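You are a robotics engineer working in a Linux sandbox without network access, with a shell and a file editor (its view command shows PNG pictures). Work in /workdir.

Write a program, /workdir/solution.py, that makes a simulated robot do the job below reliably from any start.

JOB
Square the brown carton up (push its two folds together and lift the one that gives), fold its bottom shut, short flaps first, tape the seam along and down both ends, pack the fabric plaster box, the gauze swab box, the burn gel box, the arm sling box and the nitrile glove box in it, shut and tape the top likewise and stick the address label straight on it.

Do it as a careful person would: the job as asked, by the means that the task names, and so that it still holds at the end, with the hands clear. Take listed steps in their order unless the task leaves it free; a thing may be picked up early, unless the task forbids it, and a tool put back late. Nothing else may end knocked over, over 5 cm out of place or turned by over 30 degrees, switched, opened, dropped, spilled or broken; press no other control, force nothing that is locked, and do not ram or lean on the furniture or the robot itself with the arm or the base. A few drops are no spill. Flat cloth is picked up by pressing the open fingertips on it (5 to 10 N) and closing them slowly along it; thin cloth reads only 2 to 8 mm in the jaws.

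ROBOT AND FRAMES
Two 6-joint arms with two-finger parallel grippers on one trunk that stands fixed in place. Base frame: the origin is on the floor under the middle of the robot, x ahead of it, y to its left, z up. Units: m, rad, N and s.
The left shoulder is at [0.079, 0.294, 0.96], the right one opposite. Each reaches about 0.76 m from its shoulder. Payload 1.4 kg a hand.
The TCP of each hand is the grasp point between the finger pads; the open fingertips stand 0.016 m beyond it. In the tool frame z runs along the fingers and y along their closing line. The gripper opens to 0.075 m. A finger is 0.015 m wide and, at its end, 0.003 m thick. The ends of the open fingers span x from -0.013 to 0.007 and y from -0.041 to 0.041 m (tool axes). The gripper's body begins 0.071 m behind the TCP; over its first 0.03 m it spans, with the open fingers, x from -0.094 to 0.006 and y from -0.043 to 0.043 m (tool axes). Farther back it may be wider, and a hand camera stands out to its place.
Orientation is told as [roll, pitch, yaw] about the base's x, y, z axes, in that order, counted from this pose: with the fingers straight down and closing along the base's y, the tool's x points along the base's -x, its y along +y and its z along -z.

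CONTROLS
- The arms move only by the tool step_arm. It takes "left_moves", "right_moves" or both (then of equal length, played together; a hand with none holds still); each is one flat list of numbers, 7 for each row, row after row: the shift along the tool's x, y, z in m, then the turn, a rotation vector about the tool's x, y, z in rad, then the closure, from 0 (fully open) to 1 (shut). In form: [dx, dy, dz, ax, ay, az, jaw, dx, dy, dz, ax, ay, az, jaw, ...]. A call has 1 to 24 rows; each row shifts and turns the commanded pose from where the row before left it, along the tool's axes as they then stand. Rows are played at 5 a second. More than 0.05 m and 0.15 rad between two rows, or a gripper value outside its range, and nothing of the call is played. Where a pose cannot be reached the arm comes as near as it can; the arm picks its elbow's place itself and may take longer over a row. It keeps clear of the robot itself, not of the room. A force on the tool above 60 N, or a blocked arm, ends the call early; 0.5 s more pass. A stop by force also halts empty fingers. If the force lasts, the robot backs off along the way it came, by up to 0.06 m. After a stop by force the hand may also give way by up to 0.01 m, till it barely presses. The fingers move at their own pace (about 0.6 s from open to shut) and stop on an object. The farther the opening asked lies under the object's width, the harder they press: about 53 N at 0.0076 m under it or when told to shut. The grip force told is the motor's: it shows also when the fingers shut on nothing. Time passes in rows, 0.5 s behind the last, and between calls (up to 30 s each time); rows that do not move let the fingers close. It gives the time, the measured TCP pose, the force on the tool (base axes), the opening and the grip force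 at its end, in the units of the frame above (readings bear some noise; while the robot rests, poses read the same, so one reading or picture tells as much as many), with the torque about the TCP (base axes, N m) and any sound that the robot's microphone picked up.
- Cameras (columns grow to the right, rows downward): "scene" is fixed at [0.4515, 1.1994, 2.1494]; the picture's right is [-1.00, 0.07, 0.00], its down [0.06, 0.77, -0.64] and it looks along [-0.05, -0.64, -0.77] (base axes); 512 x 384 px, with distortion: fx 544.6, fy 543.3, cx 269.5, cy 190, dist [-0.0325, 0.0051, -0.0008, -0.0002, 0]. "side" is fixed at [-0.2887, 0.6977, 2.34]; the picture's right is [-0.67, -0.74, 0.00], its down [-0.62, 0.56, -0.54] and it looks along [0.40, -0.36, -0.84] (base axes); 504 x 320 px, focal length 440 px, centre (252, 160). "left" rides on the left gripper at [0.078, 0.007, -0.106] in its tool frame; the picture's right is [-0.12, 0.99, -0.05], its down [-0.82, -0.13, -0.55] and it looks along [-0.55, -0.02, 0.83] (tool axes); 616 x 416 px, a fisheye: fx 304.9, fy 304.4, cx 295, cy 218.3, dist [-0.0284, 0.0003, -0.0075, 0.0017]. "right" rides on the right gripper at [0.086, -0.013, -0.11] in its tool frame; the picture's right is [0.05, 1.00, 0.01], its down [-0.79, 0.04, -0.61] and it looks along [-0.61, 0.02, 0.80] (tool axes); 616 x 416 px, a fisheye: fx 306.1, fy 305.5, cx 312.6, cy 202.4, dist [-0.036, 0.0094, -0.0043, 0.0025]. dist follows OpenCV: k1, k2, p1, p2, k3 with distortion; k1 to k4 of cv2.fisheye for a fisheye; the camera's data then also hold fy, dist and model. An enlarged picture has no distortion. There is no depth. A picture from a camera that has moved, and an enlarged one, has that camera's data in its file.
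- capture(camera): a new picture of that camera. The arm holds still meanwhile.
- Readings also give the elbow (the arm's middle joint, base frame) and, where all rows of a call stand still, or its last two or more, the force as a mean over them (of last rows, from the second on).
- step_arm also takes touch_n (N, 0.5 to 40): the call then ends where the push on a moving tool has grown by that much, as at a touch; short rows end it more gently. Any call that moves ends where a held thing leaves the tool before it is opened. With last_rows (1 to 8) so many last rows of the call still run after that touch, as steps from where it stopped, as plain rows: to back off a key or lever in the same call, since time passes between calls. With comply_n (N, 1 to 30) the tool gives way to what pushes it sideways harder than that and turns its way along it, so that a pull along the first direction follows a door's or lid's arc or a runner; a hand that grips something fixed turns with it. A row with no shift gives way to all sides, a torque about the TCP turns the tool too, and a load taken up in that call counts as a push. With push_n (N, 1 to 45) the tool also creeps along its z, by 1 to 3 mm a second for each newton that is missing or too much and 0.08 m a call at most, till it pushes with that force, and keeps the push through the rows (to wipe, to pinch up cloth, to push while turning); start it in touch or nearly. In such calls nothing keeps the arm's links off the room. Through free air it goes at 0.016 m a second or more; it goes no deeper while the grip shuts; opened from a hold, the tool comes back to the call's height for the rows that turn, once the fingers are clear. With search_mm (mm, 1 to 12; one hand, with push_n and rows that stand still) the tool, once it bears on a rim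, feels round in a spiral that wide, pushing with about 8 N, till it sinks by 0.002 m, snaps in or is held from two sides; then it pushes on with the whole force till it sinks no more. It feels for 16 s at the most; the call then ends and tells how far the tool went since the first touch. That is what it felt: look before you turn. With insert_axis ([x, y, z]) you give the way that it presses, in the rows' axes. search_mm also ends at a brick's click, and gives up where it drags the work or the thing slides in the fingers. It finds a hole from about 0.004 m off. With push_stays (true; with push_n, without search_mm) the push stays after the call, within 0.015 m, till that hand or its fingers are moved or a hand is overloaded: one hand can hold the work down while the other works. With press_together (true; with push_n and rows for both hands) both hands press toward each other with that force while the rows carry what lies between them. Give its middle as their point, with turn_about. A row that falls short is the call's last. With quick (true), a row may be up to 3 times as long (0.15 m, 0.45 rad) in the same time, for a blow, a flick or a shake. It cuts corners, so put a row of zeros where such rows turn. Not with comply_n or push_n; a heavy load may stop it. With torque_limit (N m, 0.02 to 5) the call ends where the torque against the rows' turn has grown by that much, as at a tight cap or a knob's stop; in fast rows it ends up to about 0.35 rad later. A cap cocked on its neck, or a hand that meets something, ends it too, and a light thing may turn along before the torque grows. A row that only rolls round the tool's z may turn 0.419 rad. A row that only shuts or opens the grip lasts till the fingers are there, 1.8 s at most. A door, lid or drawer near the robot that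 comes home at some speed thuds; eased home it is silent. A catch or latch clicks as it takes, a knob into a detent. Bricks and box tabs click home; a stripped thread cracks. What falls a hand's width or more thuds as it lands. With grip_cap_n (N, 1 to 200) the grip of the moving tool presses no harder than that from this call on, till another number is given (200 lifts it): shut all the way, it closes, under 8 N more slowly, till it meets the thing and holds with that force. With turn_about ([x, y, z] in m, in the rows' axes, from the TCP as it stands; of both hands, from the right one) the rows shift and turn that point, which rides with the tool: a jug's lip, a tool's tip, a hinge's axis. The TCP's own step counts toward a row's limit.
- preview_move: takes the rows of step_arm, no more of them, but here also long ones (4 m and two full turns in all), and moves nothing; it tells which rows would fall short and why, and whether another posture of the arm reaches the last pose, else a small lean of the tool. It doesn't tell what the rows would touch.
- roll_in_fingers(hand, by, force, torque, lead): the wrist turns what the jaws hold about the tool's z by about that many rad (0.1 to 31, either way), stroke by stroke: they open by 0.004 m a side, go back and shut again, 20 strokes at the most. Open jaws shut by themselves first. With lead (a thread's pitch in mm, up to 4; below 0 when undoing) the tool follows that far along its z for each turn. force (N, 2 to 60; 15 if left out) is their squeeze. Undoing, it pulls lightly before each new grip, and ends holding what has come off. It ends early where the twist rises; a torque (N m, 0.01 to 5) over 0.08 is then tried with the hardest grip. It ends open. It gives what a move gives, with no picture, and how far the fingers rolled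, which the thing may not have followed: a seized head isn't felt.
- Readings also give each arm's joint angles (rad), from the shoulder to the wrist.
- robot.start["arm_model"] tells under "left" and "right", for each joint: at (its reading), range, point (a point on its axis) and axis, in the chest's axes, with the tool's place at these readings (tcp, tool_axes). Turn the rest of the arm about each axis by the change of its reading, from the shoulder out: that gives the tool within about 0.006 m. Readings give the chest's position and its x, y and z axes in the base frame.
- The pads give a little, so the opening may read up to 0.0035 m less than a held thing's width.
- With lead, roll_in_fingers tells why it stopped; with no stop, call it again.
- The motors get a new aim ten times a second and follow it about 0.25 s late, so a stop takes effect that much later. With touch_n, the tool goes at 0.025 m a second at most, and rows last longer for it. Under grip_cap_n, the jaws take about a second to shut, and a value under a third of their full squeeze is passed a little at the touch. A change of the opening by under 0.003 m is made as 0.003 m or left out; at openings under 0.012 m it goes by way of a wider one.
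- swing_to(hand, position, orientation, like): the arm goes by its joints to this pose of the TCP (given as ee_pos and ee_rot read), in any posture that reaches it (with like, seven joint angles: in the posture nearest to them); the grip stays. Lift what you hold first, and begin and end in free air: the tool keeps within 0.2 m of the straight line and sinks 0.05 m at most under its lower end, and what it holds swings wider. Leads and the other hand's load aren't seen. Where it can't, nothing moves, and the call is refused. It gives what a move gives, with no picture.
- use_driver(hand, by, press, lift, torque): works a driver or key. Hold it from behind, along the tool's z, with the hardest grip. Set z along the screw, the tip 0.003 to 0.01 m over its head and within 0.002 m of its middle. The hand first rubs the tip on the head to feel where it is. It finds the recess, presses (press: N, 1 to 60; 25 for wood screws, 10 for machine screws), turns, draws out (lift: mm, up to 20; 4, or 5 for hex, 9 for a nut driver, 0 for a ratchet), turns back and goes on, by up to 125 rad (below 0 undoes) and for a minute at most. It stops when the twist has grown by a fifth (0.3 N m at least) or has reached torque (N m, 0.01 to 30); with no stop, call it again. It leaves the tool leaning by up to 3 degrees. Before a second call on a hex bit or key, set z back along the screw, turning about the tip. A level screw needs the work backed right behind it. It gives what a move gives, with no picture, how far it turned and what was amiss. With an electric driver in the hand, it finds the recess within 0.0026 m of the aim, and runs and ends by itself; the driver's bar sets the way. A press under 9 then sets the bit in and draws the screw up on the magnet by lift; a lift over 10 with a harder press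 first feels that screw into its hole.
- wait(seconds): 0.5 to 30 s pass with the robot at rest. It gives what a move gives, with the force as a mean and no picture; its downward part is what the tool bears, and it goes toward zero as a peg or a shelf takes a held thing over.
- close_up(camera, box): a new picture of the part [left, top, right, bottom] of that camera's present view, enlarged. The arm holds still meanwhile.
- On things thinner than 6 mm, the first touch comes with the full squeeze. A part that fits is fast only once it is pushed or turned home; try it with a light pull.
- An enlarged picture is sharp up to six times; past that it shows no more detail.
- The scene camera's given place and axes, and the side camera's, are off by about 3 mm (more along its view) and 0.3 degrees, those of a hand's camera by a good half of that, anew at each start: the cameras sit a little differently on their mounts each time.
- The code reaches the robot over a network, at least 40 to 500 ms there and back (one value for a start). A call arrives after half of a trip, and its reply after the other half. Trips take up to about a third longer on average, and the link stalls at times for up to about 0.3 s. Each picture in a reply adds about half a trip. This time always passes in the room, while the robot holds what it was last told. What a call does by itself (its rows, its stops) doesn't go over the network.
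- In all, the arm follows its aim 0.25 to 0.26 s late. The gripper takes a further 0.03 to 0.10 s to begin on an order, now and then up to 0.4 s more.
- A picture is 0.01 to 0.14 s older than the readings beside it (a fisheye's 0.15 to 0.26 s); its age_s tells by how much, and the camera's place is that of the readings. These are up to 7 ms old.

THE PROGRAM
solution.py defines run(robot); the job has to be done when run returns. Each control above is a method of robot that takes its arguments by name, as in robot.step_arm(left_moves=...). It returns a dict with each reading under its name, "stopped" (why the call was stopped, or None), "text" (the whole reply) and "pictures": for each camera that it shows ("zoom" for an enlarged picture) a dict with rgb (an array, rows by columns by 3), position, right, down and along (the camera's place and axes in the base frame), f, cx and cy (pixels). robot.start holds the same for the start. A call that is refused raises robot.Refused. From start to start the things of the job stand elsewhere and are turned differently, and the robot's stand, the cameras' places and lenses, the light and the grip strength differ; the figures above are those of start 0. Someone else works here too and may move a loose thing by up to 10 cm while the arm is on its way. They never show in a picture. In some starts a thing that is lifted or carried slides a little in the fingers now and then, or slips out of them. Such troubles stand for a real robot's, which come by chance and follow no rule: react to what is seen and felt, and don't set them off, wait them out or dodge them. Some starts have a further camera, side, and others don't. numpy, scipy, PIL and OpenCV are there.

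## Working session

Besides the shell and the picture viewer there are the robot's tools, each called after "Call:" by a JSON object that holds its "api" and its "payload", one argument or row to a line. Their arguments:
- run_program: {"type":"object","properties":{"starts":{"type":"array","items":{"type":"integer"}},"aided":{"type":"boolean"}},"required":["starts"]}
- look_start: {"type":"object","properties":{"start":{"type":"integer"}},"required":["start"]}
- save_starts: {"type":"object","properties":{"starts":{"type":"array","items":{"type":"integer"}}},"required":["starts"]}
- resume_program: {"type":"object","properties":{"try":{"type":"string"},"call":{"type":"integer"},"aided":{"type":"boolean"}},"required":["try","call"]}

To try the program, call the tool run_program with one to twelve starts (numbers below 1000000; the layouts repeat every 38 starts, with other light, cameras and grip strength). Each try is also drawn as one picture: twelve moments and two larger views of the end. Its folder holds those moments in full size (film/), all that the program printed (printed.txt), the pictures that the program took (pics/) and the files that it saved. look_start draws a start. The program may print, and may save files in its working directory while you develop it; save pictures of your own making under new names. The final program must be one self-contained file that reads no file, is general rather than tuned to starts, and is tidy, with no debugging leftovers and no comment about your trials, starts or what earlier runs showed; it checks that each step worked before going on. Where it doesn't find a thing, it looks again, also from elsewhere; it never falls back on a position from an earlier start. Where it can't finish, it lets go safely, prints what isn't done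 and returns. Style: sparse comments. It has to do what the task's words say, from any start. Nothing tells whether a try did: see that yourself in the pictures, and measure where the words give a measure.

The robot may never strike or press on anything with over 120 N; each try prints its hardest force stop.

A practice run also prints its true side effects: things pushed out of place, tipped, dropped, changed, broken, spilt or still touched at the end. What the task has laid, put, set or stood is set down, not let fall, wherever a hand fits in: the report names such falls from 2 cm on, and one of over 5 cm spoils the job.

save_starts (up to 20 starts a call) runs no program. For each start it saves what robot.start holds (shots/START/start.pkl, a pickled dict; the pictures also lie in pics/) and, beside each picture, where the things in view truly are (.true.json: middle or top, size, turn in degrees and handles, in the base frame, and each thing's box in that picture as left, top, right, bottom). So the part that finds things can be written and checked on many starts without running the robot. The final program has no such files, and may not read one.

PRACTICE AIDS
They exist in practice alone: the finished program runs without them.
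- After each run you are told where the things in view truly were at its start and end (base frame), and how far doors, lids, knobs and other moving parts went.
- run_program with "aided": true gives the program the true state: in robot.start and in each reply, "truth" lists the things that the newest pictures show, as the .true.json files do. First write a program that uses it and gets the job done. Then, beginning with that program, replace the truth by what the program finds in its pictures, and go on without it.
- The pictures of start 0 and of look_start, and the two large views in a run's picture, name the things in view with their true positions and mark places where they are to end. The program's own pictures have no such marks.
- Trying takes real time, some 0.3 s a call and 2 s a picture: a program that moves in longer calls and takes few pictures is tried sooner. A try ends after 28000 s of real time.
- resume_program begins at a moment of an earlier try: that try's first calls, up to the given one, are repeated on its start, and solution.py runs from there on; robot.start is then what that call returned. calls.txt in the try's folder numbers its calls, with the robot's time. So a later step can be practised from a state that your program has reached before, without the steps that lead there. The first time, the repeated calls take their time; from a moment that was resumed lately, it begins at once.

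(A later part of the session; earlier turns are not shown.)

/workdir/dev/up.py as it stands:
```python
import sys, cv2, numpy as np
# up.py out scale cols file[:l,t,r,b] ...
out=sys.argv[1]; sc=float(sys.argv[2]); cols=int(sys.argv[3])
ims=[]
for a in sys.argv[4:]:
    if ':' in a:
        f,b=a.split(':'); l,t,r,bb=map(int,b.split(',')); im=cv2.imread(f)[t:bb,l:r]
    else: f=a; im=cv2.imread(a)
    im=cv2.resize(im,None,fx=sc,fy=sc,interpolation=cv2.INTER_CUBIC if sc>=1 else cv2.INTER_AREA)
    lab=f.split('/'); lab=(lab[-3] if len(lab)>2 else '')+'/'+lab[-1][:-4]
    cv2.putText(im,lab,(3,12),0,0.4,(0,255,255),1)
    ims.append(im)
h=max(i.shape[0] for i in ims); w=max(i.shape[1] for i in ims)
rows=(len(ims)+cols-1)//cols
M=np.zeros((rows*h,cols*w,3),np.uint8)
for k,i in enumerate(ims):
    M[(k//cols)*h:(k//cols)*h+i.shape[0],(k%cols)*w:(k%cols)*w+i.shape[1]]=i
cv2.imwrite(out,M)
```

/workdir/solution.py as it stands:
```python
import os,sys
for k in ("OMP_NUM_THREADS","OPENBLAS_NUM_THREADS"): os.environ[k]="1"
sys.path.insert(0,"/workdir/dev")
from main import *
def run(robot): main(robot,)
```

```bash
cd /workdir; cat dev/build.sh; cat dev/sol
```

```text
#!/bin/sh
cd /workdir; cat src/[0-9]*.py | grep -v 'if DEBUG' > solution.py; python3 -m py_compile solution.py; wc solution.py
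#!/bin/sh
# usage: sol ['resume=("082",5),upto=9']
printf 'import os,sys\nfor k in ("OMP_NUM_THREADS","OPENBLAS_NUM_THREADS"): os.environ[k]="1"\nsys.path.insert(0,"/workdir/dev")\nfrom main import *\ndef run(robot): main(robot,%s)\n' "$1" > /workdir/solution.py
cd /tmp && python3 /workdir/solution.py && echo import ok
```

```bash
cd /workdir && grep -v " SQ " runs/137_start254/log.txt | cut -c1-260 | head -90; ls runs/137_start254
```

```text
73 SEE arm sli confirm:181<shove:96 scri 66/70 d 1,-4,-1/1 ERR [-3  1 -4]/0 tilt0
81 SEE arm sli seek:171<shove:100 risc 76/62 d 0,0,0/0 ERR [-4  3 -3]/0 tilt0
86 SEE arm sli confirm:181<shove:96 risc 68/82 d 1,1,0/-1 ERR [-3  5 -3]/0 tilt0
94 SEE arm sli seek:171<shove:100 scri 70/75 d 0,0,0/-1 ERR [-3  6 -3]/0 tilt0
layout 48,5,35 49,5,65 49,0,40 51,0,60 44,-22,-45
== 0 make room call 94 t=132 real 342 cpu 64
100 SEE fabric  confirm:181<take:48 scsi 72/59 d -1,1,0/0 ERR [-4  5 -2]/0 tilt0
104 GENTLE est 45.6 got 46.4 8.4N tries 1
110 SEE fabric  see_held:198<lay:77 scsiri 59/81 d -3,-1,2/1 ERR [ 5  5 -2]/0 tilt0
== 1 lay the tape gun ready call 122 t=194 real 401 cpu 70
127 SEE tape gu confirm:181<take:48 scle 62/63 d 0,0,0/0 ERR [-3  3 -1]/0 tilt0
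138 SEE tape gu see_held:198<lay:77 sc 66/82 d 0,0,1/1 ERR [-3  2 -3]/0 tilt1
== 2 square the carton call 150 t=231 real 447 cpu 71
158 SEE carton confirm:181<shove:96 scsile 45/99 d 0,2,0/0 sh=2  ERR -3,5,0/0 sh2 
167 SEE carton seek:171<shove:100 sclesi 46/99 d -2,0,0/0 sh=1  ERR -3,5,0/0 sh2 
180 SEE carton confirm:181<__init__:54 scri 44/99 d 2,-1,0/0 sh=1  ERR -1,4,0/0 sh2 
218 SEE carton push_folds:139<square:161 scsi 44/91 d -2,2,0/1 sh=92  ERR -3,4,0/0 sh92 
== 3 make room call 218 t=349 real 581 cpu 78
== 4 stand the carton up call 218 t=349 real 582 cpu 78
224 SEE carton confirm:181<stand_up:186 scsi 47/91 d 0,0,0/0 sh=92  ERR -3,4,-1/0 sh92 
242 SEE carton stand_up:196<stand:223 scsi 47/90 d 17,12,0/-1 sh=90 
== 5 fold the bottom's short flaps call 242 t=406 real 646 cpu 88
251 SEE carton confirm:181<fold_short_flaps:46 scle 50/85 d 0,-3,-1/0 sh=90  ERR -4,4,-2/0 sh90 
280 SEE carton fold_short_flaps:57 scsi 49/74 d 2,3,0/2 sh=87 lb=33 rb=41 ft=3
282 GAUGE fold_short_flaps:58 lb=33(32?) rb=41(40)
282 TROUBLE a short flap does not stay folded fold_short_flaps:59<persist:29
290 SEE carton review:209 scsi 48/75 d 0,0,0/0 sh=87 lb=33 rb=41 ft=4
292 GAUGE review:211 fb=-1(-1?) rb=41(40) bb=0(-1?) lb=33(32?)
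301 SEE carton confirm:181<fold_short_flaps:46 scle 47/86 d 0,-3,-1/0 sh=87 lb=34 rb=41 ft=3 ERR -4,2,-1/0 sh87 
330 SEE carton fold_short_flaps:57 scsi 47/71 d 4,4,0/0 sh=87 lb=43 rb=46 ft=4
332 GAUGE fold_short_flaps:58 lb=43(42?) rb=46(45)
332 TROUBLE a short flap does not stay folded fold_short_flaps:59<persist:29
340 SEE carton review:209 scsi 47/82 d 0,1,0/0 sh=87 lb=44 rb=48 ft=7
342 GAUGE review:211 fb=-2(-1?) rb=48(45) bb=0(-1?) lb=44(42?)
361 SEE carton confirm:181<clasp:111 scsi 51/85 d 0,0,0/0 sh=87 lb=43 rb=48 ft=7 ERR -4,6,1/0 sh86 
371 SEE carton clasp:119<slide:215 scsi 49/80 d 14,7,0/1 sh=85 lb=43 rb=48 ft=6
380 SEE carton confirm:181<fold_short_flaps:46 scle 53/85 d 0,-1,0/0 sh=85 lb=43 rb=47 ft=5 ERR -3,3,0/0 sh85 
406 SEE carton fold_short_flaps:57 scsi 48/77 d 5,2,0/0 sh=86 lb=44 rb=47 ft=6
408 GAUGE fold_short_flaps:58 lb=44(42?) rb=47(45?)
408 TROUBLE a short flap does not stay folded fold_short_flaps:59<persist:29
416 SEE carton review:209 scsi 47/81 d 0,1,0/0 sh=86 lb=43 rb=48 ft=8
418 GAUGE review:211 fb=-2(-1?) rb=48(45?) bb=0(-1?) lb=43(42?)
427 SEE carton confirm:181<fold_short_flaps:46 scle 46/86 d 0,-3,-1/0 sh=86 lb=44 rb=47 ft=8 ERR -4,3,0/0 sh86 
455 SEE carton fold_short_flaps:57 scsi 51/80 d 3,3,0/1 sh=86 lb=44 rb=47 ft=8
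457 GAUGE fold_short_flaps:58 lb=44(42?) rb=47(45?)
457 TROUBLE a short flap does not stay folded fold_short_flaps:59<persist:29
465 SEE carton review:209 scsi 48/80 d 0,0,0/0 sh=86 lb=44 rb=48 ft=8
467 GAUGE review:211 fb=-2(-1?) rb=48(45?) bb=0(-1?) lb=44(42?)
476 SEE carton confirm:181<fold_short_flaps:46 scle 44/85 d 1,-3,-1/0 sh=86 lb=44 rb=48 ft=8 ERR -3,3,0/0 sh86 
504 SEE carton fold_short_flaps:57 scsi 49/78 d 0,1,0/0 sh=86 lb=44 rb=49 ft=8
506 GAUGE fold_short_flaps:58 lb=44(42?) rb=49(45?)
506 TROUBLE a short flap does not stay folded fold_short_flaps:59<persist:29
FAILED a short flap does not stay folded fold_short_flaps:59<persist:29 
calls.txt
ck_0.pkl
ck_1.pkl
ck_2.pkl
ck_3.pkl
ck_4.pkl
ck_5.pkl
ck_cal.pkl
film
film.png
fit
log.txt
pics
printed.txt
s_283_scene.png
s_333_scene.png
s_409_scene.png
s_458_scene.png
s_507_scene.png
solution.py
views.pkl
who.txt
```

```bash
cd /workdir && cat src/60_carton.py src/45_things.py
```

```text
# ---------------------------------------------------------------- turning the carton

CLASP = 6.0
LEVEL_AXES = np.array([turn(Z, bearing) @ turn(Y, np.pi / 2 + dip) @ turn(Z, roll) for bearing, dip, roll
                       in product(np.arange(-2.4, 2.41, 0.12), (0, 0.09, 0.18), np.arange(24) * np.pi / 12)])


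class Mouth:
    """The upper end of a standing carton as the robot faces it: its walls' names, its middle and its axes."""

    def __init__(self, carton):
        self.end = TOP if carton.T[2, 2] > 0 else BOTTOM
        self.right, self.left = sorted(("left", "right"), key=lambda name: carton.wall(name)[0][:3, 1] @ (-0.5, 1, 0))
        self.along = unit(carton.T[:3, 0] * (1, 1, 0)) * (1 if self.left == "right" else -1)
        self.out = np.cross(self.along, Z)
        self.near, self.far = sorted(("front", "back"), key=lambda name: carton.wall(name)[0][:3, 1] @ self.out)
        self.middle = np.mean([carton.flap(name, self.end)[0][:3, 3] for name in (self.near, self.far)], axis=0) + CARD / 2 * Z
        self.carton = carton

    def place(self, along=0.0, out=0.0, up=0.0):
        return self.middle + along * self.along + out * self.out + up * Z

    def ground(self):
        """A level frame on the table under the carton, with x away from the robot."""
        return pose((*self.middle[:2], lowest(self.carton)), aim(Z, self.out))

    def moved_to(self, ground):
        return replace(self.carton, T=ground @ inv(self.ground()) @ self.carton.T)

    def fold(self, name):
        return self.carton.folds.get((name, self.end), 0.0)

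    def folded(self, short, *long):
        """The carton with its short flaps, which wedge it square, and, if given, its near and its far flap at these angles."""
        carton = self.carton.squared(np.interp(short, (0, 0.4, 0.8, 1.3), (1, 0.4, 0.17, 0.055)))
        return carton.folded(self.end, left=short, right=short, **dict(zip((self.near, self.far), long)))

    def flaps(self, *names):
        return [(name, self.end) for name in names or WALLS]

    def doubt(self, place, folds):
        return doubt(place, self.carton.play, *(folds, 0.02)[::-self.end])


def standing(carton, ground, end):
    """The carton stood on a level frame with that end up; what is now its upper wall faces the robot."""
    return resting(carton, ground @ pose(axes=aim(end * Z, end * Y * (-1 if carton.T[2, 1] < -0.5 else 1))), ground[2, 3])


def carton_balls(carton):
    """Balls along the carton's outermost edges."""
    return np.vstack([placed(T, string((-length / 2, 0, z), (length / 2, 0, z), 0.004, 6))
                      for T, length in (carton.flap(*flap) for flap in FLAPS) for z in (0, FLAP)])


def choose_ground(bench, balls, room, liking, check, what):
    """Find a level frame that has room for the balls and passes a check. Returns what the check gives for it."""
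    grounds = bench.places(rad(np.arange(-20, 71, 5)), 0.016)
    rim = np.c_[turn(Z, np.arange(12) * np.pi / 6) @ X * (HALF_WIDTH, HALF, 0), np.zeros(12)]
    margin = bench.margin(placed(grounds, rim)).min(axis=1).clip(None, 0.06)
    usable = (margin > 0.012) & (np.abs(grounds[:, 1, 3]) < 0.35) & (grounds[:, 0, 3] < 0.58)
    grounds = grounds[usable]
    clear = clearance(placed(grounds, balls), room[1:] + TRUNK, 0.06)
    cost = 6 * (1 - margin[usable] / 0.06) ** 2 + 8 * (1 - clear / 0.06) ** 2 + 100 * (clear < 0.009)
    grounds, cost = grounds[cost < 100], cost[cost < 100]
    cost += liking(grounds)
    for _ in range(min(np.sum(cost < 100), 60)):
        k = cost.argmin()
        try:
            return check(grounds[k])
        except NoRoom:
            cost += 3 * np.exp(-(effort(grounds, grounds[k]) / 0.04) ** 2)
            cost[k] = np.inf
    raise NoRoom("there is no room to " + what)


def effort(grounds, start):
    """How far a carton's ends have to go between level frames."""
    return norm((grounds - start)[..., :3, 3]) + 0.15 * norm((grounds - start)[..., :3, 0])


def clasp_way(hand, stages, spot, room):
    """Aims that press shut fingertips on an end wall from stage to stage. They hold only while the hand is about level."""
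    name, stations, pushes = max(("left", "right"), key=lambda wall: stages[0].wall(wall)[0][1, 1] * hand.side), [], []
    for stage in stages:
        wall = stage.panels()[name]
        pushes.append(-wall.T[:3, 1])
        axes = LEVEL_AXES[LEVEL_AXES[:, :, 2] @ pushes[-1] > 0.4]
        corners = np.where(axes.mT @ pushes[-1] > 0, (0.007, 0.003, 0.016), (-0.008, -0.003, 0.016))
        T = touching(at(wall.T, (stage.T[:3, :3] @ spot) @ wall.T[:3, :3] * (1, 0, 1) + CARD / 2 * Y), axes, corners)
        T = T[(hand.joints(T)[1] > 0.05) & (hand.joints(shifted(T, -0.015 * pushes[-1]))[1] > 0.03)]
        T = T[clearance(placed(T, tool_balls(0)), [wall]) > -0.0005]
        stations.append((T, room + TRUNK + stage.blocks(*WALLS)))
    way = feasible(*best_way(hand, stations, 0), "clasp the carton")
    return [Aim(T, 0, CLASP * push) for T, push in zip(way, pushes)]


def clasp_ways(rig, stages, spot, room):
    swept = clearance(np.array([carton_balls(stage) for stage in stages[1:]]), room[1:] + TRUNK)
    feasible(None, 100 * (swept.min() < 0.008), "move the carton")
    return {hand: clasp_way(hand, stages, spot, room) for hand in rig.hands}, stages[-1]


def clasp(rig, bench, ways, end):
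    """Move the carton between both hands; it can swing about the line between them."""
    start = bench.carton
    for hand, way in ways.items():
        reach(rig, hand, shifted(way[0].T, -0.015 * unit(way[0].push)), bench.room(), 0, way=Z - way[0].push)
    bench.confirm(start)
    rig.move({hand: [way[0].T, way[0]] for hand, way in ways.items()}, 0.04)
    rig.move({hand: way[1:] for hand, way in ways.items()}, 0.045, 0.3, rest=2)
    rig.move({hand: [way[-1].T, shifted(way[-1].T, -0.015 * unit(way[-1].push))] for hand, way in ways.items()}, 0.04)
    bench.note(end)
    for hand, way in ways.items():
        withdraw(rig, hand, bench.room(), way=Z - way[-1].push)
    stand_clear(rig, bench)
    bench.find(end, start, spread=doubt(0.01, start.play))


def near_side(carton):
    return -0.055 * Mouth(carton).out @ carton.T[:3, :3]


def swivel(rig, bench):
    """Push the standing carton's left end away till the right hand can get at its right end. Returns its mouth."""
    for room in ([], [], bench.room(Carton)):
        mouth = Mouth(bench.carton)
        if not passes(clasp_way, rig.right, [mouth.carton.varied(vec(0, 0, 0, 0 if room else 0.1))], near_side(mouth.carton), room):
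            shove(rig, bench, mouth.carton, mouth.place(0.085, -HALF_WIDTH - 0.014, -0.04), 0.075 * turn(Z, -0.15) @ mouth.out, 0, 0.9,
                  turned(mouth.carton.T, mouth.place(-0.1), Z, -0.33))
    return Mouth(bench.carton)


def tip_over(rig, bench, goal):
    """Lift the standing carton by its near side, so that it rolls on to its far wall, where it can be stood on the goal."""
    mouth, room = swivel(rig, bench), bench.room(Carton)
    carton, start, spot = mouth.carton, mouth.ground(), near_side(mouth.carton)
    rolled = [inv(start) @ resting(carton, turned(carton.T, at(carton.T, spot), mouth.along, angle), bench.table).T
              for angle in rad([0, 15, 32, 46, 70, 80, 90])]
    rolled = [shifted(T, vec(0.009 * k, 0, lift)) for k, (T, lift) in enumerate(zip(rolled, (0, 0, 0.005, 0.025, 0.04, 0.015, 0)))]

    def check(ground):
        stages = [replace(carton, T=between(start, ground, share) @ T) for share, T in zip((0, 0.05, 0.15, 0.4, 0.75, 1, 1), rolled)]
        rolling_way(rig, stages[-1], standing(stages[-1], goal, -mouth.end), room)
        return clasp_ways(rig, stages, spot, room)

    balls = carton_balls(replace(carton, T=rolled[-1]))
    clasp(rig, bench, *choose_ground(bench, balls, room, lambda grounds: 30 * effort(grounds, goal), check, "turn the carton over"))


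def rolling_way(rig, lying, upright, room):
    """A hand and poses that stand a lying carton up: pinch the upper flap, lift, and roll half a turn about the slanting fingers."""
    end, name = Mouth(upright).end, max(WALLS, key=lambda wall: lying.wall(wall)[0][2, 1])
    best = (None, np.inf)
    for hand, slant, flip in product(rig.hands[::-1], np.arange(-0.6, 0.61, 0.15), (0, np.pi)):
        hold = pose((0, 0, FLAP - 0.028), turn(Y, slant) @ DOWN @ turn(Z, flip))
        hold[2, 3] += 0.09 * max(hold[2, 0] - 0.25, 0)  # the flap's corner has to stay out of the fingers' roots
        held = placed(inv(lying.flap(name, end, -0.2)[0] @ hold), carton_balls(lying.folded(end, **{name: -0.2})))
        bends = np.arange(0.25, 1.0, 0.1)
        first, last = (carton.flap(name, end, -bends)[0] @ hold for carton in (lying, upright))
        open_ones = pose(at(lying.flap(name, end)[0], hold[:3, 3]), first[:, :3, :3])
        taking = unease(hand, first, room + TRUNK, 0.014) + unease(hand, open_ones, room + TRUNK, 0.06) + 4 * bends ** 2
        leaving = (unease(hand, last, room + TRUNK, 0.05) + 4 * bends ** 2)[:5]
        before, ends = open_ones[taking.argmin()], (first[taking.argmin()], last[leaving.argmin()])
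        total = 3 * slant ** 2 + taking.min() + leaving.min()
        if total > min(best[1], 100):
            continue
        axes = hand.tool(np.linspace(*hand.joints(np.array(ends))[0], 13))[:, :3, :3]
        places = np.linspace(ends[0][:3, 3], ends[1][:3, 3], 13)
        for back, clear in product((0, 0.04, 0.08), (0.04, 0.08, 0.11)):
            way = pose(places - back * unit(ends[0][:3, 2] * (1, 1, 0)), axes)
            way[:, 2, 3] += np.maximum(lowest(lying) + clear - placed(way, held)[..., 2].min(axis=1), 0)
            free = clearance(placed(way, held), room + TRUNK, 0.04).min()
            cost = total + unease(hand, way, room + TRUNK, 0).max() + 10 * (back + clear) + 10 * (1 - free / 0.04) ** 2
            best = min(best, ((hand, [before, ends[0], *way, ends[1]]), cost + 100 * (free < 0.01)), key=lambda plan: plan[1])
    return feasible(*best, "stand the carton up")


def stand_up(rig, bench, ground, end):
    lying = bench.carton
    upright = standing(lying, ground, end)
    hand, (before, *way) = rolling_way(rig, lying, upright, bench.room(Carton))
    hover(rig, hand, before, bench.room(), 0.06)
    bench.confirm(lying)
    reach(rig, hand, before, bench.room(), 0.06)
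    rig.go(hand, Aim(between(before, way[0], 0.5), 0.03), Aim(way[0], 0.014), speed=0.03)
    pinch_card(rig, hand, 30)
    rig.go(hand, *way[1:-1], shifted(way[-1], 0.014 * Z), speed=0.1, spin=0.5)
    bench.note(upright)
    set_down(rig, hand, 0.016)
    rig.grip(hand, 0.05)
    withdraw(rig, hand, bench.room())
    stand_clear(rig, bench)
    bench.find(upright, lying, spread=Mouth(upright).doubt(0.014, 0.1))


def pinch_card(rig, hand, force=200):
    if not 0.3 * CARD < rig.grip(hand, 0, force) < 2.5 * CARD:
        raise Failed("a flap was not gripped")


def slide(rig, bench, liking, avoided=(), check_mouth=None):
    """Slide the standing carton to a place that is liked, between both hands."""
    mouth, room = swivel(rig, bench), bench.room(Carton)
    start, spot = mouth.ground(), 0.028 * Z

    def check(ground):
        if check_mouth:
            check_mouth(Mouth(mouth.moved_to(ground)))
        return clasp_ways(rig, [mouth.moved_to(T) for T in between(start, ground, np.linspace(0, 1, 5))], spot, room)

    balls = carton_balls(mouth.moved_to(pose()))
    clasp(rig, bench, *choose_ground(bench, balls, [*room, *avoided], liking, check, "move the carton"))


def stand(rig, bench, ground, end):
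    """Get the carton to stand near a level frame, with that end up."""
    for _ in range(6):
        axis = bench.carton.T[:3, 2] * end
        if abs(axis[2]) < 0.7:
            stand_up(rig, bench, ground, end if axis[0] < 0 else -end)
        elif axis[2] < 0:
            tip_over(rig, bench, ground)
        elif passes(check_flaps, rig, Mouth(bench.carton), bench.room(Carton)):
            return
        else:
            slide(rig, bench, lambda grounds: 200 * effort(grounds, ground), (), partial(check_flaps, rig, room=bench.room(Carton)))
    raise Failed("the carton does not stand as it should")


# ---------------------------------------------------------------- the things

CARD = 0.003
LENGTH, WIDTH, FLAP = 0.22, 0.15, 0.076
HALF, HALF_WIDTH = 0.1135, 0.0785
LONG_PIVOT, SHORT_PIVOT = 0.0505, 0.047
WALLS = ("front", "right", "back", "left")
BOTTOM, TOP = -1, 1
FLAPS = list(product(WALLS, (BOTTOM, TOP)))
FLAT = np.pi / 2

BROWN = Colour((0.15, -0.24), (0.33, -0.52), 0.05)
WHITE = Colour((-0.01, -0.02), (0.04, -0.07), 0.05, 5.0)
RED = Colour((0.48, -0.03), (1.15, -0.09), 0.14)


def nudged(T, x):
    """Shifted by x[:3] and turned about z, y and x by as much as follows."""
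    return pose(T[:3, 3] + x[:3], exp(np.r_[x[3:6], 0, 0][2::-1]) @ T[:3, :3])


def doubt(place, shear=0.02, bottom=0.03, top=0.03):
    """How far a carton may be from where it is thought to be, and its flaps from their angles."""
    return vec(place, place, 0.001, 7 * place, shear, *[bottom, top] * 4)


def lowest(thing):
    return min(block.corners[:, 2].min() for block in thing.blocks())


def resting(thing, T, height):
    thing = replace(thing, T=T)
    return replace(thing, T=shifted(T, (height - lowest(thing)) * Z))


@dataclass
class Thing:
    """A rigid thing: the parts that have its colour, its other parts with clear edges, and the rest of its bulk."""
    name: str
    colour: Colour
    coloured: list
    plain: list = ()
    bulk: list = ()
    T: np.ndarray = field(default_factory=pose)
    mass: float = 0.0
    spread, enough, needed, ample, wariness = vec(0.006, 0.006, 0.0007, 0.08), 0.27, 0.27, 0.54, 0.0

    def _placed(self, parts):
        return [replace(part, T=self.T @ part.T) for part in parts]

    def painted(self):
        return self._placed(self.coloured)

    def shape(self):
        return self._placed([*self.coloured, *self.plain])

    def blocks(self):
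        return self.shape() + self._placed(self.bulk)

    def varied(self, x):
        return replace(self, T=nudged(self.T, x))

    def postures(self):
        """How else it may lie after a mishap."""
        return []

    @property
    def size(self):
        return self.coloured[0].size

    @property
    def top(self):
        """The middle of the upper face of its biggest part."""
        part = max(self.shape(), key=lambda part: part.size.prod())
        return vec(*part.T[:2, 3], part.corners[:, 2].max())


class Box(Thing):
    opening, least_gap, half_turn, needed = OPEN_WIDTH, 0.015, np.pi / 2, 0.42

    def holds(self):
        """Tool poses across the box's width, in its frame, and how much each is disliked."""
        along, tilt = np.array(list(product((0, 0.14, 0.28, -0.22), np.arange(-8, 4) * 0.15))).T
        holds = pose(along[:, None] * self.size * X + (self.size[2] / 2 - 0.003) * Z, turn(Y, tilt) @ DOWN)
        return np.vstack([holds, pose(axes=turn(Z, np.pi)) @ holds]), np.tile(2 * np.abs(along) + np.sin(tilt) ** 2, 2)

    def balls(self):
        radius = self.size[2] / 2
        x, y, _ = np.maximum(self.size / 2 - 0.8 * radius, 0)
        return np.vstack([string((-x, side, 0), (x, side, 0), radius, 3) for side in (-y, y)])

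    def varied(self, x):
        return replace(self, T=nudged(self.T, x[:6]), coloured=[Block(pose(), self.size * (1 + np.sum(x[6:])))])

    def postures(self):
        return [replace(self, coloured=[Block(pose(), self.size[order])]) for order in ([0, 2, 1], [1, 2, 0])]


class Gun(Thing):
    """The tape gun lies on its side: x runs to its nose, z up from the middle of the roll."""
    opening, least_gap, half_turn, ample = 0.06, 0.011, np.pi, 0.4

    @property
    def finger_room(self):
        return Block(self.T @ pose((-0.05, -0.017, 0)), vec(0.08, 0.11, 0.05))

    def holds(self):
        """Those with the tool's x to the nose are fit for taping."""
        tilt, flip = np.array(list(product((0.2, 0.35, 0.05, -0.15, 0.55, 0.75, -0.35), (1, -1)))).T
        return pose((-0.05, -0.017, -0.004), [aim(-Z + np.tan(t) * X, f * X) for t, f in zip(tilt, flip)]), 4 * (tilt - 0.2) ** 2

    def balls(self):
        return np.vstack([string((-0.14, -0.017, 0), (-0.04, -0.017, 0), 0.017, 5), string((0.1, -0.04, 0), (0.125, -0.045, 0), 0.033, 2),
                          [(*(ROLL + 0.026 * turn(Z, k * np.pi / 4) @ X), 0.033) for k in range(8)]])


class Label(Thing):
    """x runs from the free end to the end that rests on the feeder."""
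    opening, least_gap, half_turn = 0.04, -np.inf, np.pi / 2

    def blocks(self):
        """The least touch shifts the label, so it is given a wide berth."""
        return eased(self.painted(), -0.012) + self._placed(self.plain)

    def holds(self):
        bearing, flip = np.array(list(product(np.arange(-0.9, 0.91, 0.15), (1, -1)))).T
        return pose((-0.045, 0, 0), [aim(turn(Z, b) @ X, f * turn(Z, b) @ Y) for b, f in zip(bearing, flip)]), 3 * bearing ** 2

    def balls(self):
        return np.vstack([string((-0.02, y, 0), (0.04, y, -0.025), 0.01, 3) for y in (-0.024, 0.024)])


@dataclass
class Carton:
    """x runs from the left wall to the right one, y to the front wall, z to the top; shear is 90 degrees when square."""
    T: np.ndarray
    shear: float = np.pi / 2
    folds: dict = field(default_factory=dict)
    colour: Colour = BROWN
    taped: frozenset = frozenset()
    name, half_turn, enough, needed, ample, wariness = "carton", np.pi / 2, 0.33, 0.33, 0.39, 0.15

    @property
    def play(self):
        """How far it may shear by itself: a tube with no flap folded creeps."""
        return 0.07 if self.shear > 0.5 and max(self.folds.values(), default=0) < 0.9 else 0.02

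    @property
    def spread(self):
        return doubt(0.006, self.play)

    def wall(self, name):
        """A frame in the wall's middle with y outward and z to the top, and the wall's length."""
        slant = WIDTH * vec(np.cos(self.shear), -np.sin(self.shear), 0)
        corners = vec(-LENGTH / 2, WIDTH / 2, 0) + np.array([0 * X, LENGTH * X, LENGTH * X + slant, slant, 0 * X])
        a, b = corners[WALLS.index(name):][:2]
        return self.T @ pose((a + b) / 2, aim(Z, b - a)) @ pose((0, 0.002, 0)), norm(b - a)

    def flap(self, name, end, fold=None):
        """A frame in the middle of the flap's crease with y out of its outer face and z to its free edge."""
        T, length = self.wall(name)
        fold = self.folds.get((name, end), 0) if fold is None else fold
        pivot = LONG_PIVOT if length > 0.2 else SHORT_PIVOT
        return T @ pose((0, 0, end * pivot), np.diag([end, 1, end]) @ turn(X, fold)), length - 0.006

    def folds_at(self):
        """The middles of the two edges along which the carton was laid flat."""
        return at(self.T, [(-LENGTH / 2, WIDTH / 2, 0),
                           (LENGTH / 2 + WIDTH * np.cos(self.shear), WIDTH * (0.5 - np.sin(self.shear)), 0)])

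    def folded(self, end, **folds):
        return replace(self, folds={**self.folds, **{(name, end): fold for name, fold in folds.items()}})

    def squared(self, within):
        """Forced square within an angle, about its middle."""
        other = replace(self, shear=np.clip(self.shear, FLAT - within, FLAT + within))
        return replace(other, T=shifted(self.T, np.mean(self.folds_at() - other.folds_at(), axis=0)))

    def sealed(self, end):
        return replace(self.folded(end, **dict.fromkeys(WALLS, FLAT)), taped=self.taped | {end})

    def panels(self):
        out = {}
        for name in WALLS:
            T, length = self.wall(name)
            out[name] = Block(T, vec(length, CARD, 2 * (LONG_PIVOT if length > 0.2 else SHORT_PIVOT)))
            for end in (BOTTOM, TOP):
                T, length = self.flap(name, end)
                out[name, end] = Block(T @ pose((0, 0, FLAP / 2)), vec(length, CARD, FLAP))
        return out

    def blocks(self, *touched, slack=0.012):
        return [replace(block, slack=slack * (key in touched)) for key, block in self.panels().items()]

    shape = painted = blocks

    def varied(self, x):
        folds = {flap: self.folds.get(flap, 0) + change for flap, change in zip(FLAPS, x[5:]) if flap[1] not in self.taped}
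        return replace(self, T=nudged(self.T, x[:4]), shear=self.shear + np.sum(x[4:5]), folds={**self.folds, **folds})

    def postures(self):
        if self.shear < rad(80) and abs(self.T[2, 2]) < 0.7:
            return [replace(self, shear=shear) for shear in rad([2, 15, 35, 60, 85])]
        return [replace(self, T=self.T @ pose(axes=turn(X, angle))) for angle in (FLAT, -FLAT)]

    def gauged(self, flap, views, hiders):
        """With a flap at the angle where the pictures show its outline best, however far that is from where it should be."""
        folds, expected = rad(np.arange(-45, 106, 2)), self.folds.get(flap, 0)
        frames, length = self.flap(*flap, folds)
        outline = np.vstack([string((-0.44, 0, 1), (0.44, 0, 1), 0, 7), *(string((x, 0, 0.3), (x, 0, 0.9), 0, 7) for x in (-0.5, 0.5))])
        face = np.array(list(product(np.linspace(-0.42, 0.42, 5), [0], (0.3, 0.6, 0.88), [0])))
        outline, face = (placed(frames, part * (length, 0, FLAP, 0))[..., :3] for part in (outline, face))
        outline = np.dstack([outline, frames[:, :3, np.repeat((0, 2, 2), 7)].mT])
        rest = [panel for key, panel in self.panels().items() if key != flap]
        panels = [Block(T @ pose(FLAP / 2 * Z), vec(length, CARD, FLAP)) for T in frames]
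        score = -3 * np.minimum(np.abs(folds - expected) / 0.3, 1)
        for view in views:
            eye, others = view.T[:3, 3], edges_of(rest)
            others = others[view.sees(others[:, :3], rest + hiders)]
            alone = view.sees(face, hiders) & ~np.any([panel.hides(eye, 2 * face - eye) for panel in rest], axis=0)
            score += ((self.colour.likeness(view.tones_at(view.pixels(face))) ** 0.5 - 0.45) * alone).sum(axis=1)
            score += ((shown(view, outline) - 0.6) * view.sees(outline[..., :3], rest + hiders)).sum(axis=1)
            if len(others):
                score -= np.array([panel.hides(eye, others[:, :3]) for panel in panels]) @ (shown(view, others) - 0.6) / 2
        best = folds[score.argmax()]
        return self if abs(best - expected) < 0.1 else replace(self, folds={**self.folds, flap: best})


BOXES = [Box(name, colour, [Block(pose(), vec(*size))]) for name, colour, size in (
    ("nitrile glove box", Colour((0.13, 0.3), (0.3, 0.72), 0.08), (0.077, 0.046, 0.031)),
    ("arm sling box", Colour((-0.45, 0.01), (-1.1, 0.02), 0.1), (0.077, 0.05, 0.029)),
    ("burn gel box", RED, (0.091, 0.033, 0.029)),
    ("fabric plaster box", Colour((0.3, -0.37), (0.66, -0.85), 0.09), (0.082, 0.048, 0.025)),
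    ("gauze swab box", WHITE, (0.067, 0.052, 0.036)))]

ROLL, ROLLER, ROLLER_RADIUS = vec(0.0355, 0.01, 0), vec(0.1415, -0.049, 0), 0.012
FOR_TAPING = [0, 4]
TAPING_GRASPS = np.full((2, 14), 25.0)
TAPING_GRASPS[1, FOR_TAPING] = 1, 0
GUN = Gun("tape gun", RED, [Block(pose((-0.0875, -0.017, 0.001)), vec(0.127, 0.021, 0.029)), Drum(pose(ROLL + 0.006 * Z), vec(0.072, 0.072, 0.036))],
          [Drum(pose(ROLL), vec(0.107, 0.107, 0.048)), Drum(pose(ROLLER - 0.002 * Z), vec(0.023, 0.023, 0.052))],
          [Block(pose((0.11, -0.039, -0.002)), vec(0.08, 0.044, 0.054))], mass=0.48)
LABEL = Label("address label", WHITE, [Block(pose(), vec(0.096, 0.064, 0))])
FEEDER = Label("label feeder", WHITE, LABEL.coloured, [Block(pose((0.039, 0, -0.038)), vec(0.106, 0.118, 0.073))])
LEAFLET = Thing("leaflet", WHITE, [Block(pose(axes=turn(Y, 0.532)) @ pose((0, 0, 0.1505)), vec(0.002, 0.42, 0.301))], (),
                [Block(pose((0.105, 0, 0.01)), vec(0.18, 0.4, 0.02))])
TABLE = Thing("table", WHITE, [Block(pose(), vec(0.541, 1.096, 0))])
```

```bash
cd /workdir && dev/who 137_start254 252 275 400 | head -70; sed -n 252,276p runs/137_start254/calls.txt | cut -c1-200; python3 dev/up.py view/a.png 2 2 runs/137_start254/s_283_scene.png runs/137_start254/s_507_scene.png; cat dev/who
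```

```text
252 travel:149 l[413 142 1028] g60.4 F[-0.7 0.9 1.5] e[-3 -1 -2]
253 reach:181 l[423 134 987] g60.4 F[0.4 -0.2 -1.1] e[0 -1 3]
254 reach:182 l[422 132 988] g60.4 F[0.3 -0.6 -1.1] e[1 1 2]
255 reach:182 l[423 134 988] g60.4 F[0.2 -0.1 -0.5] e[-1 -1 2]
256 reach:182 l[424 133 989] g60.4 F[0.4 -0.3 -1. ] e[-1 0 1]
257 travel:149 r[540 -59 1024] g60.4 F[1. 1. -0.1] e[2 -1 -1]
258 reach:181 r[525 -51 986] g60.4 F[-0.5 0.3 -0.2] e[4 -2 1]
259 reach:182 r[532 -53 989] g60.4 F[0.3 0. 0.3] e[-2 1 -1]
260 reach:182 r[530 -53 995] g60.4 F[-0.1 -0.4 0. ] e[-1 1 -8]
261 reach:182 r[528 -53 983] g60.4 F[-0.6 -0.6 -0.4] e[2 1 4]
262 fold_short_flaps:50 l[436 117 994] g60.8 F[-1.4 2.1 -1.4] e[-4 3 -3] r[514 -38 977] g60.6 F[1.6 -2.3 -0.1] e[7 -1 11]
263 fold_short_flaps:50 l[440 111 991] g60.8 F[-2.1 3.4 1.5] e[1 -5 -3] r[512 -32 976] g60.6 F[1.8 -3.1 -0.2] e[-2 6 9]
264 fold_short_flaps:50 l[448 97 983] g60.6 F[-1.6 2.9 1.4] e[1 -2 -2] r[516 -22 977] g60.8 F[2.8 -3.8 -0.3] e[-15 8 2]
265 fold_short_flaps:50 l[454 88 975] g60.6 F[-2.8 3.9 4.1] e[3 -2 -4] r[511 -14 971] g60.8 F[3.7 -5.1 1.5] e[-17 9 -4]
266 fold_short_flaps:50 l[458 82 966] g60.4 F[-3.4 4.5 6.2] e[4 -4 -9] r[507 -5 965] g60.6 F[3.3 -6.1 3.9] e[-18 8 -11]
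267 fold_short_flaps:50 l[461 80 959] g60.4 F[-4. 5. 8.8] e[3 -4 -18] r[509 1 962] g60.4 F[3.4 -5.5 6.7] e[-19 6 -21]
268 fold_short_flaps:50 l[468 80 955] g60.4 F[-4. 5.2 13. ] e[-5 -3 -32] r[510 6 957] g60.0 F[1.9 -4. 10.1] e[-18 -3 -31]
269 fold_short_flaps:50 l[470 83 955] g60.0 F[-3.4 4.7 15.4] e[-13 1 -45] r[513 14 956] g59.8 F[0.6 -1.4 11.4] e[-14 -12 -42]
270 fold_short_flaps:50 l[474 86 955] g60.0 F[-2.8 4.1 17.3] e[-22 6 -54] r[516 19 953] g59.8 F[-1.6 0.3 12.5] e[-14 -20 -51]
271 fold_short_flaps:50 l[477 88 954] g60.0 F[-2.6 3.9 17.9] e[-29 8 -59] r[520 25 949] g59.6 F[-3.5 1. 13.7] e[-16 -26 -56]
272 wait fold_short_flaps:51 
273 fold_short_flaps:52 l[458 89 973] g60.4 F[-0.4 1.2 0.7] e[-1 -4 -3] r[503 -9 965] g60.4 F[1. -1.1 0.5] e[-8 5 2]
274 withdraw:187 l[455 92 980] g60.4 F[-0.5 1.2 0.8] e[-1 -5 2]
275 withdraw:187 r[499 -12 997] g60.4 F[0.4 0.7 -0.7] e[1 -1 2]
252 430.5 s step_arm
253 432.0 s step_arm
254 433.1 s step_arm
255 434.3 s step_arm
256 435.4 s step_arm
257 436.8 s step_arm
258 438.3 s step_arm
259 439.5 s step_arm
260 440.6 s step_arm
261 441.8 s step_arm
262 443.1 s step_arm
263 444.3 s step_arm
264 445.4 s step_arm
265 446.6 s step_arm
266 447.8 s step_arm
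267 449.0 s step_arm
268 450.2 s step_arm
269 451.4 s step_arm
270 452.5 s step_arm
271 453.7 s step_arm
272 464.4 s wait
273 468.4 s step_arm
274 469.3 s step_arm
275 470.5 s step_arm
276 476.2 s step_arm
#!/bin/sh
awk -v a=$2 -v b=$3 '$1>=a && $1<=b' /workdir/runs/$1/who.txt | grep -v "close_up\|capture" | sed 's/step_arm //;s/<[^ ]*//;s/out of reach, approached as far as the arm can/OOR/;s/\[ */[/g;s/  */ /g' | cut -c1-${4:-170}
```

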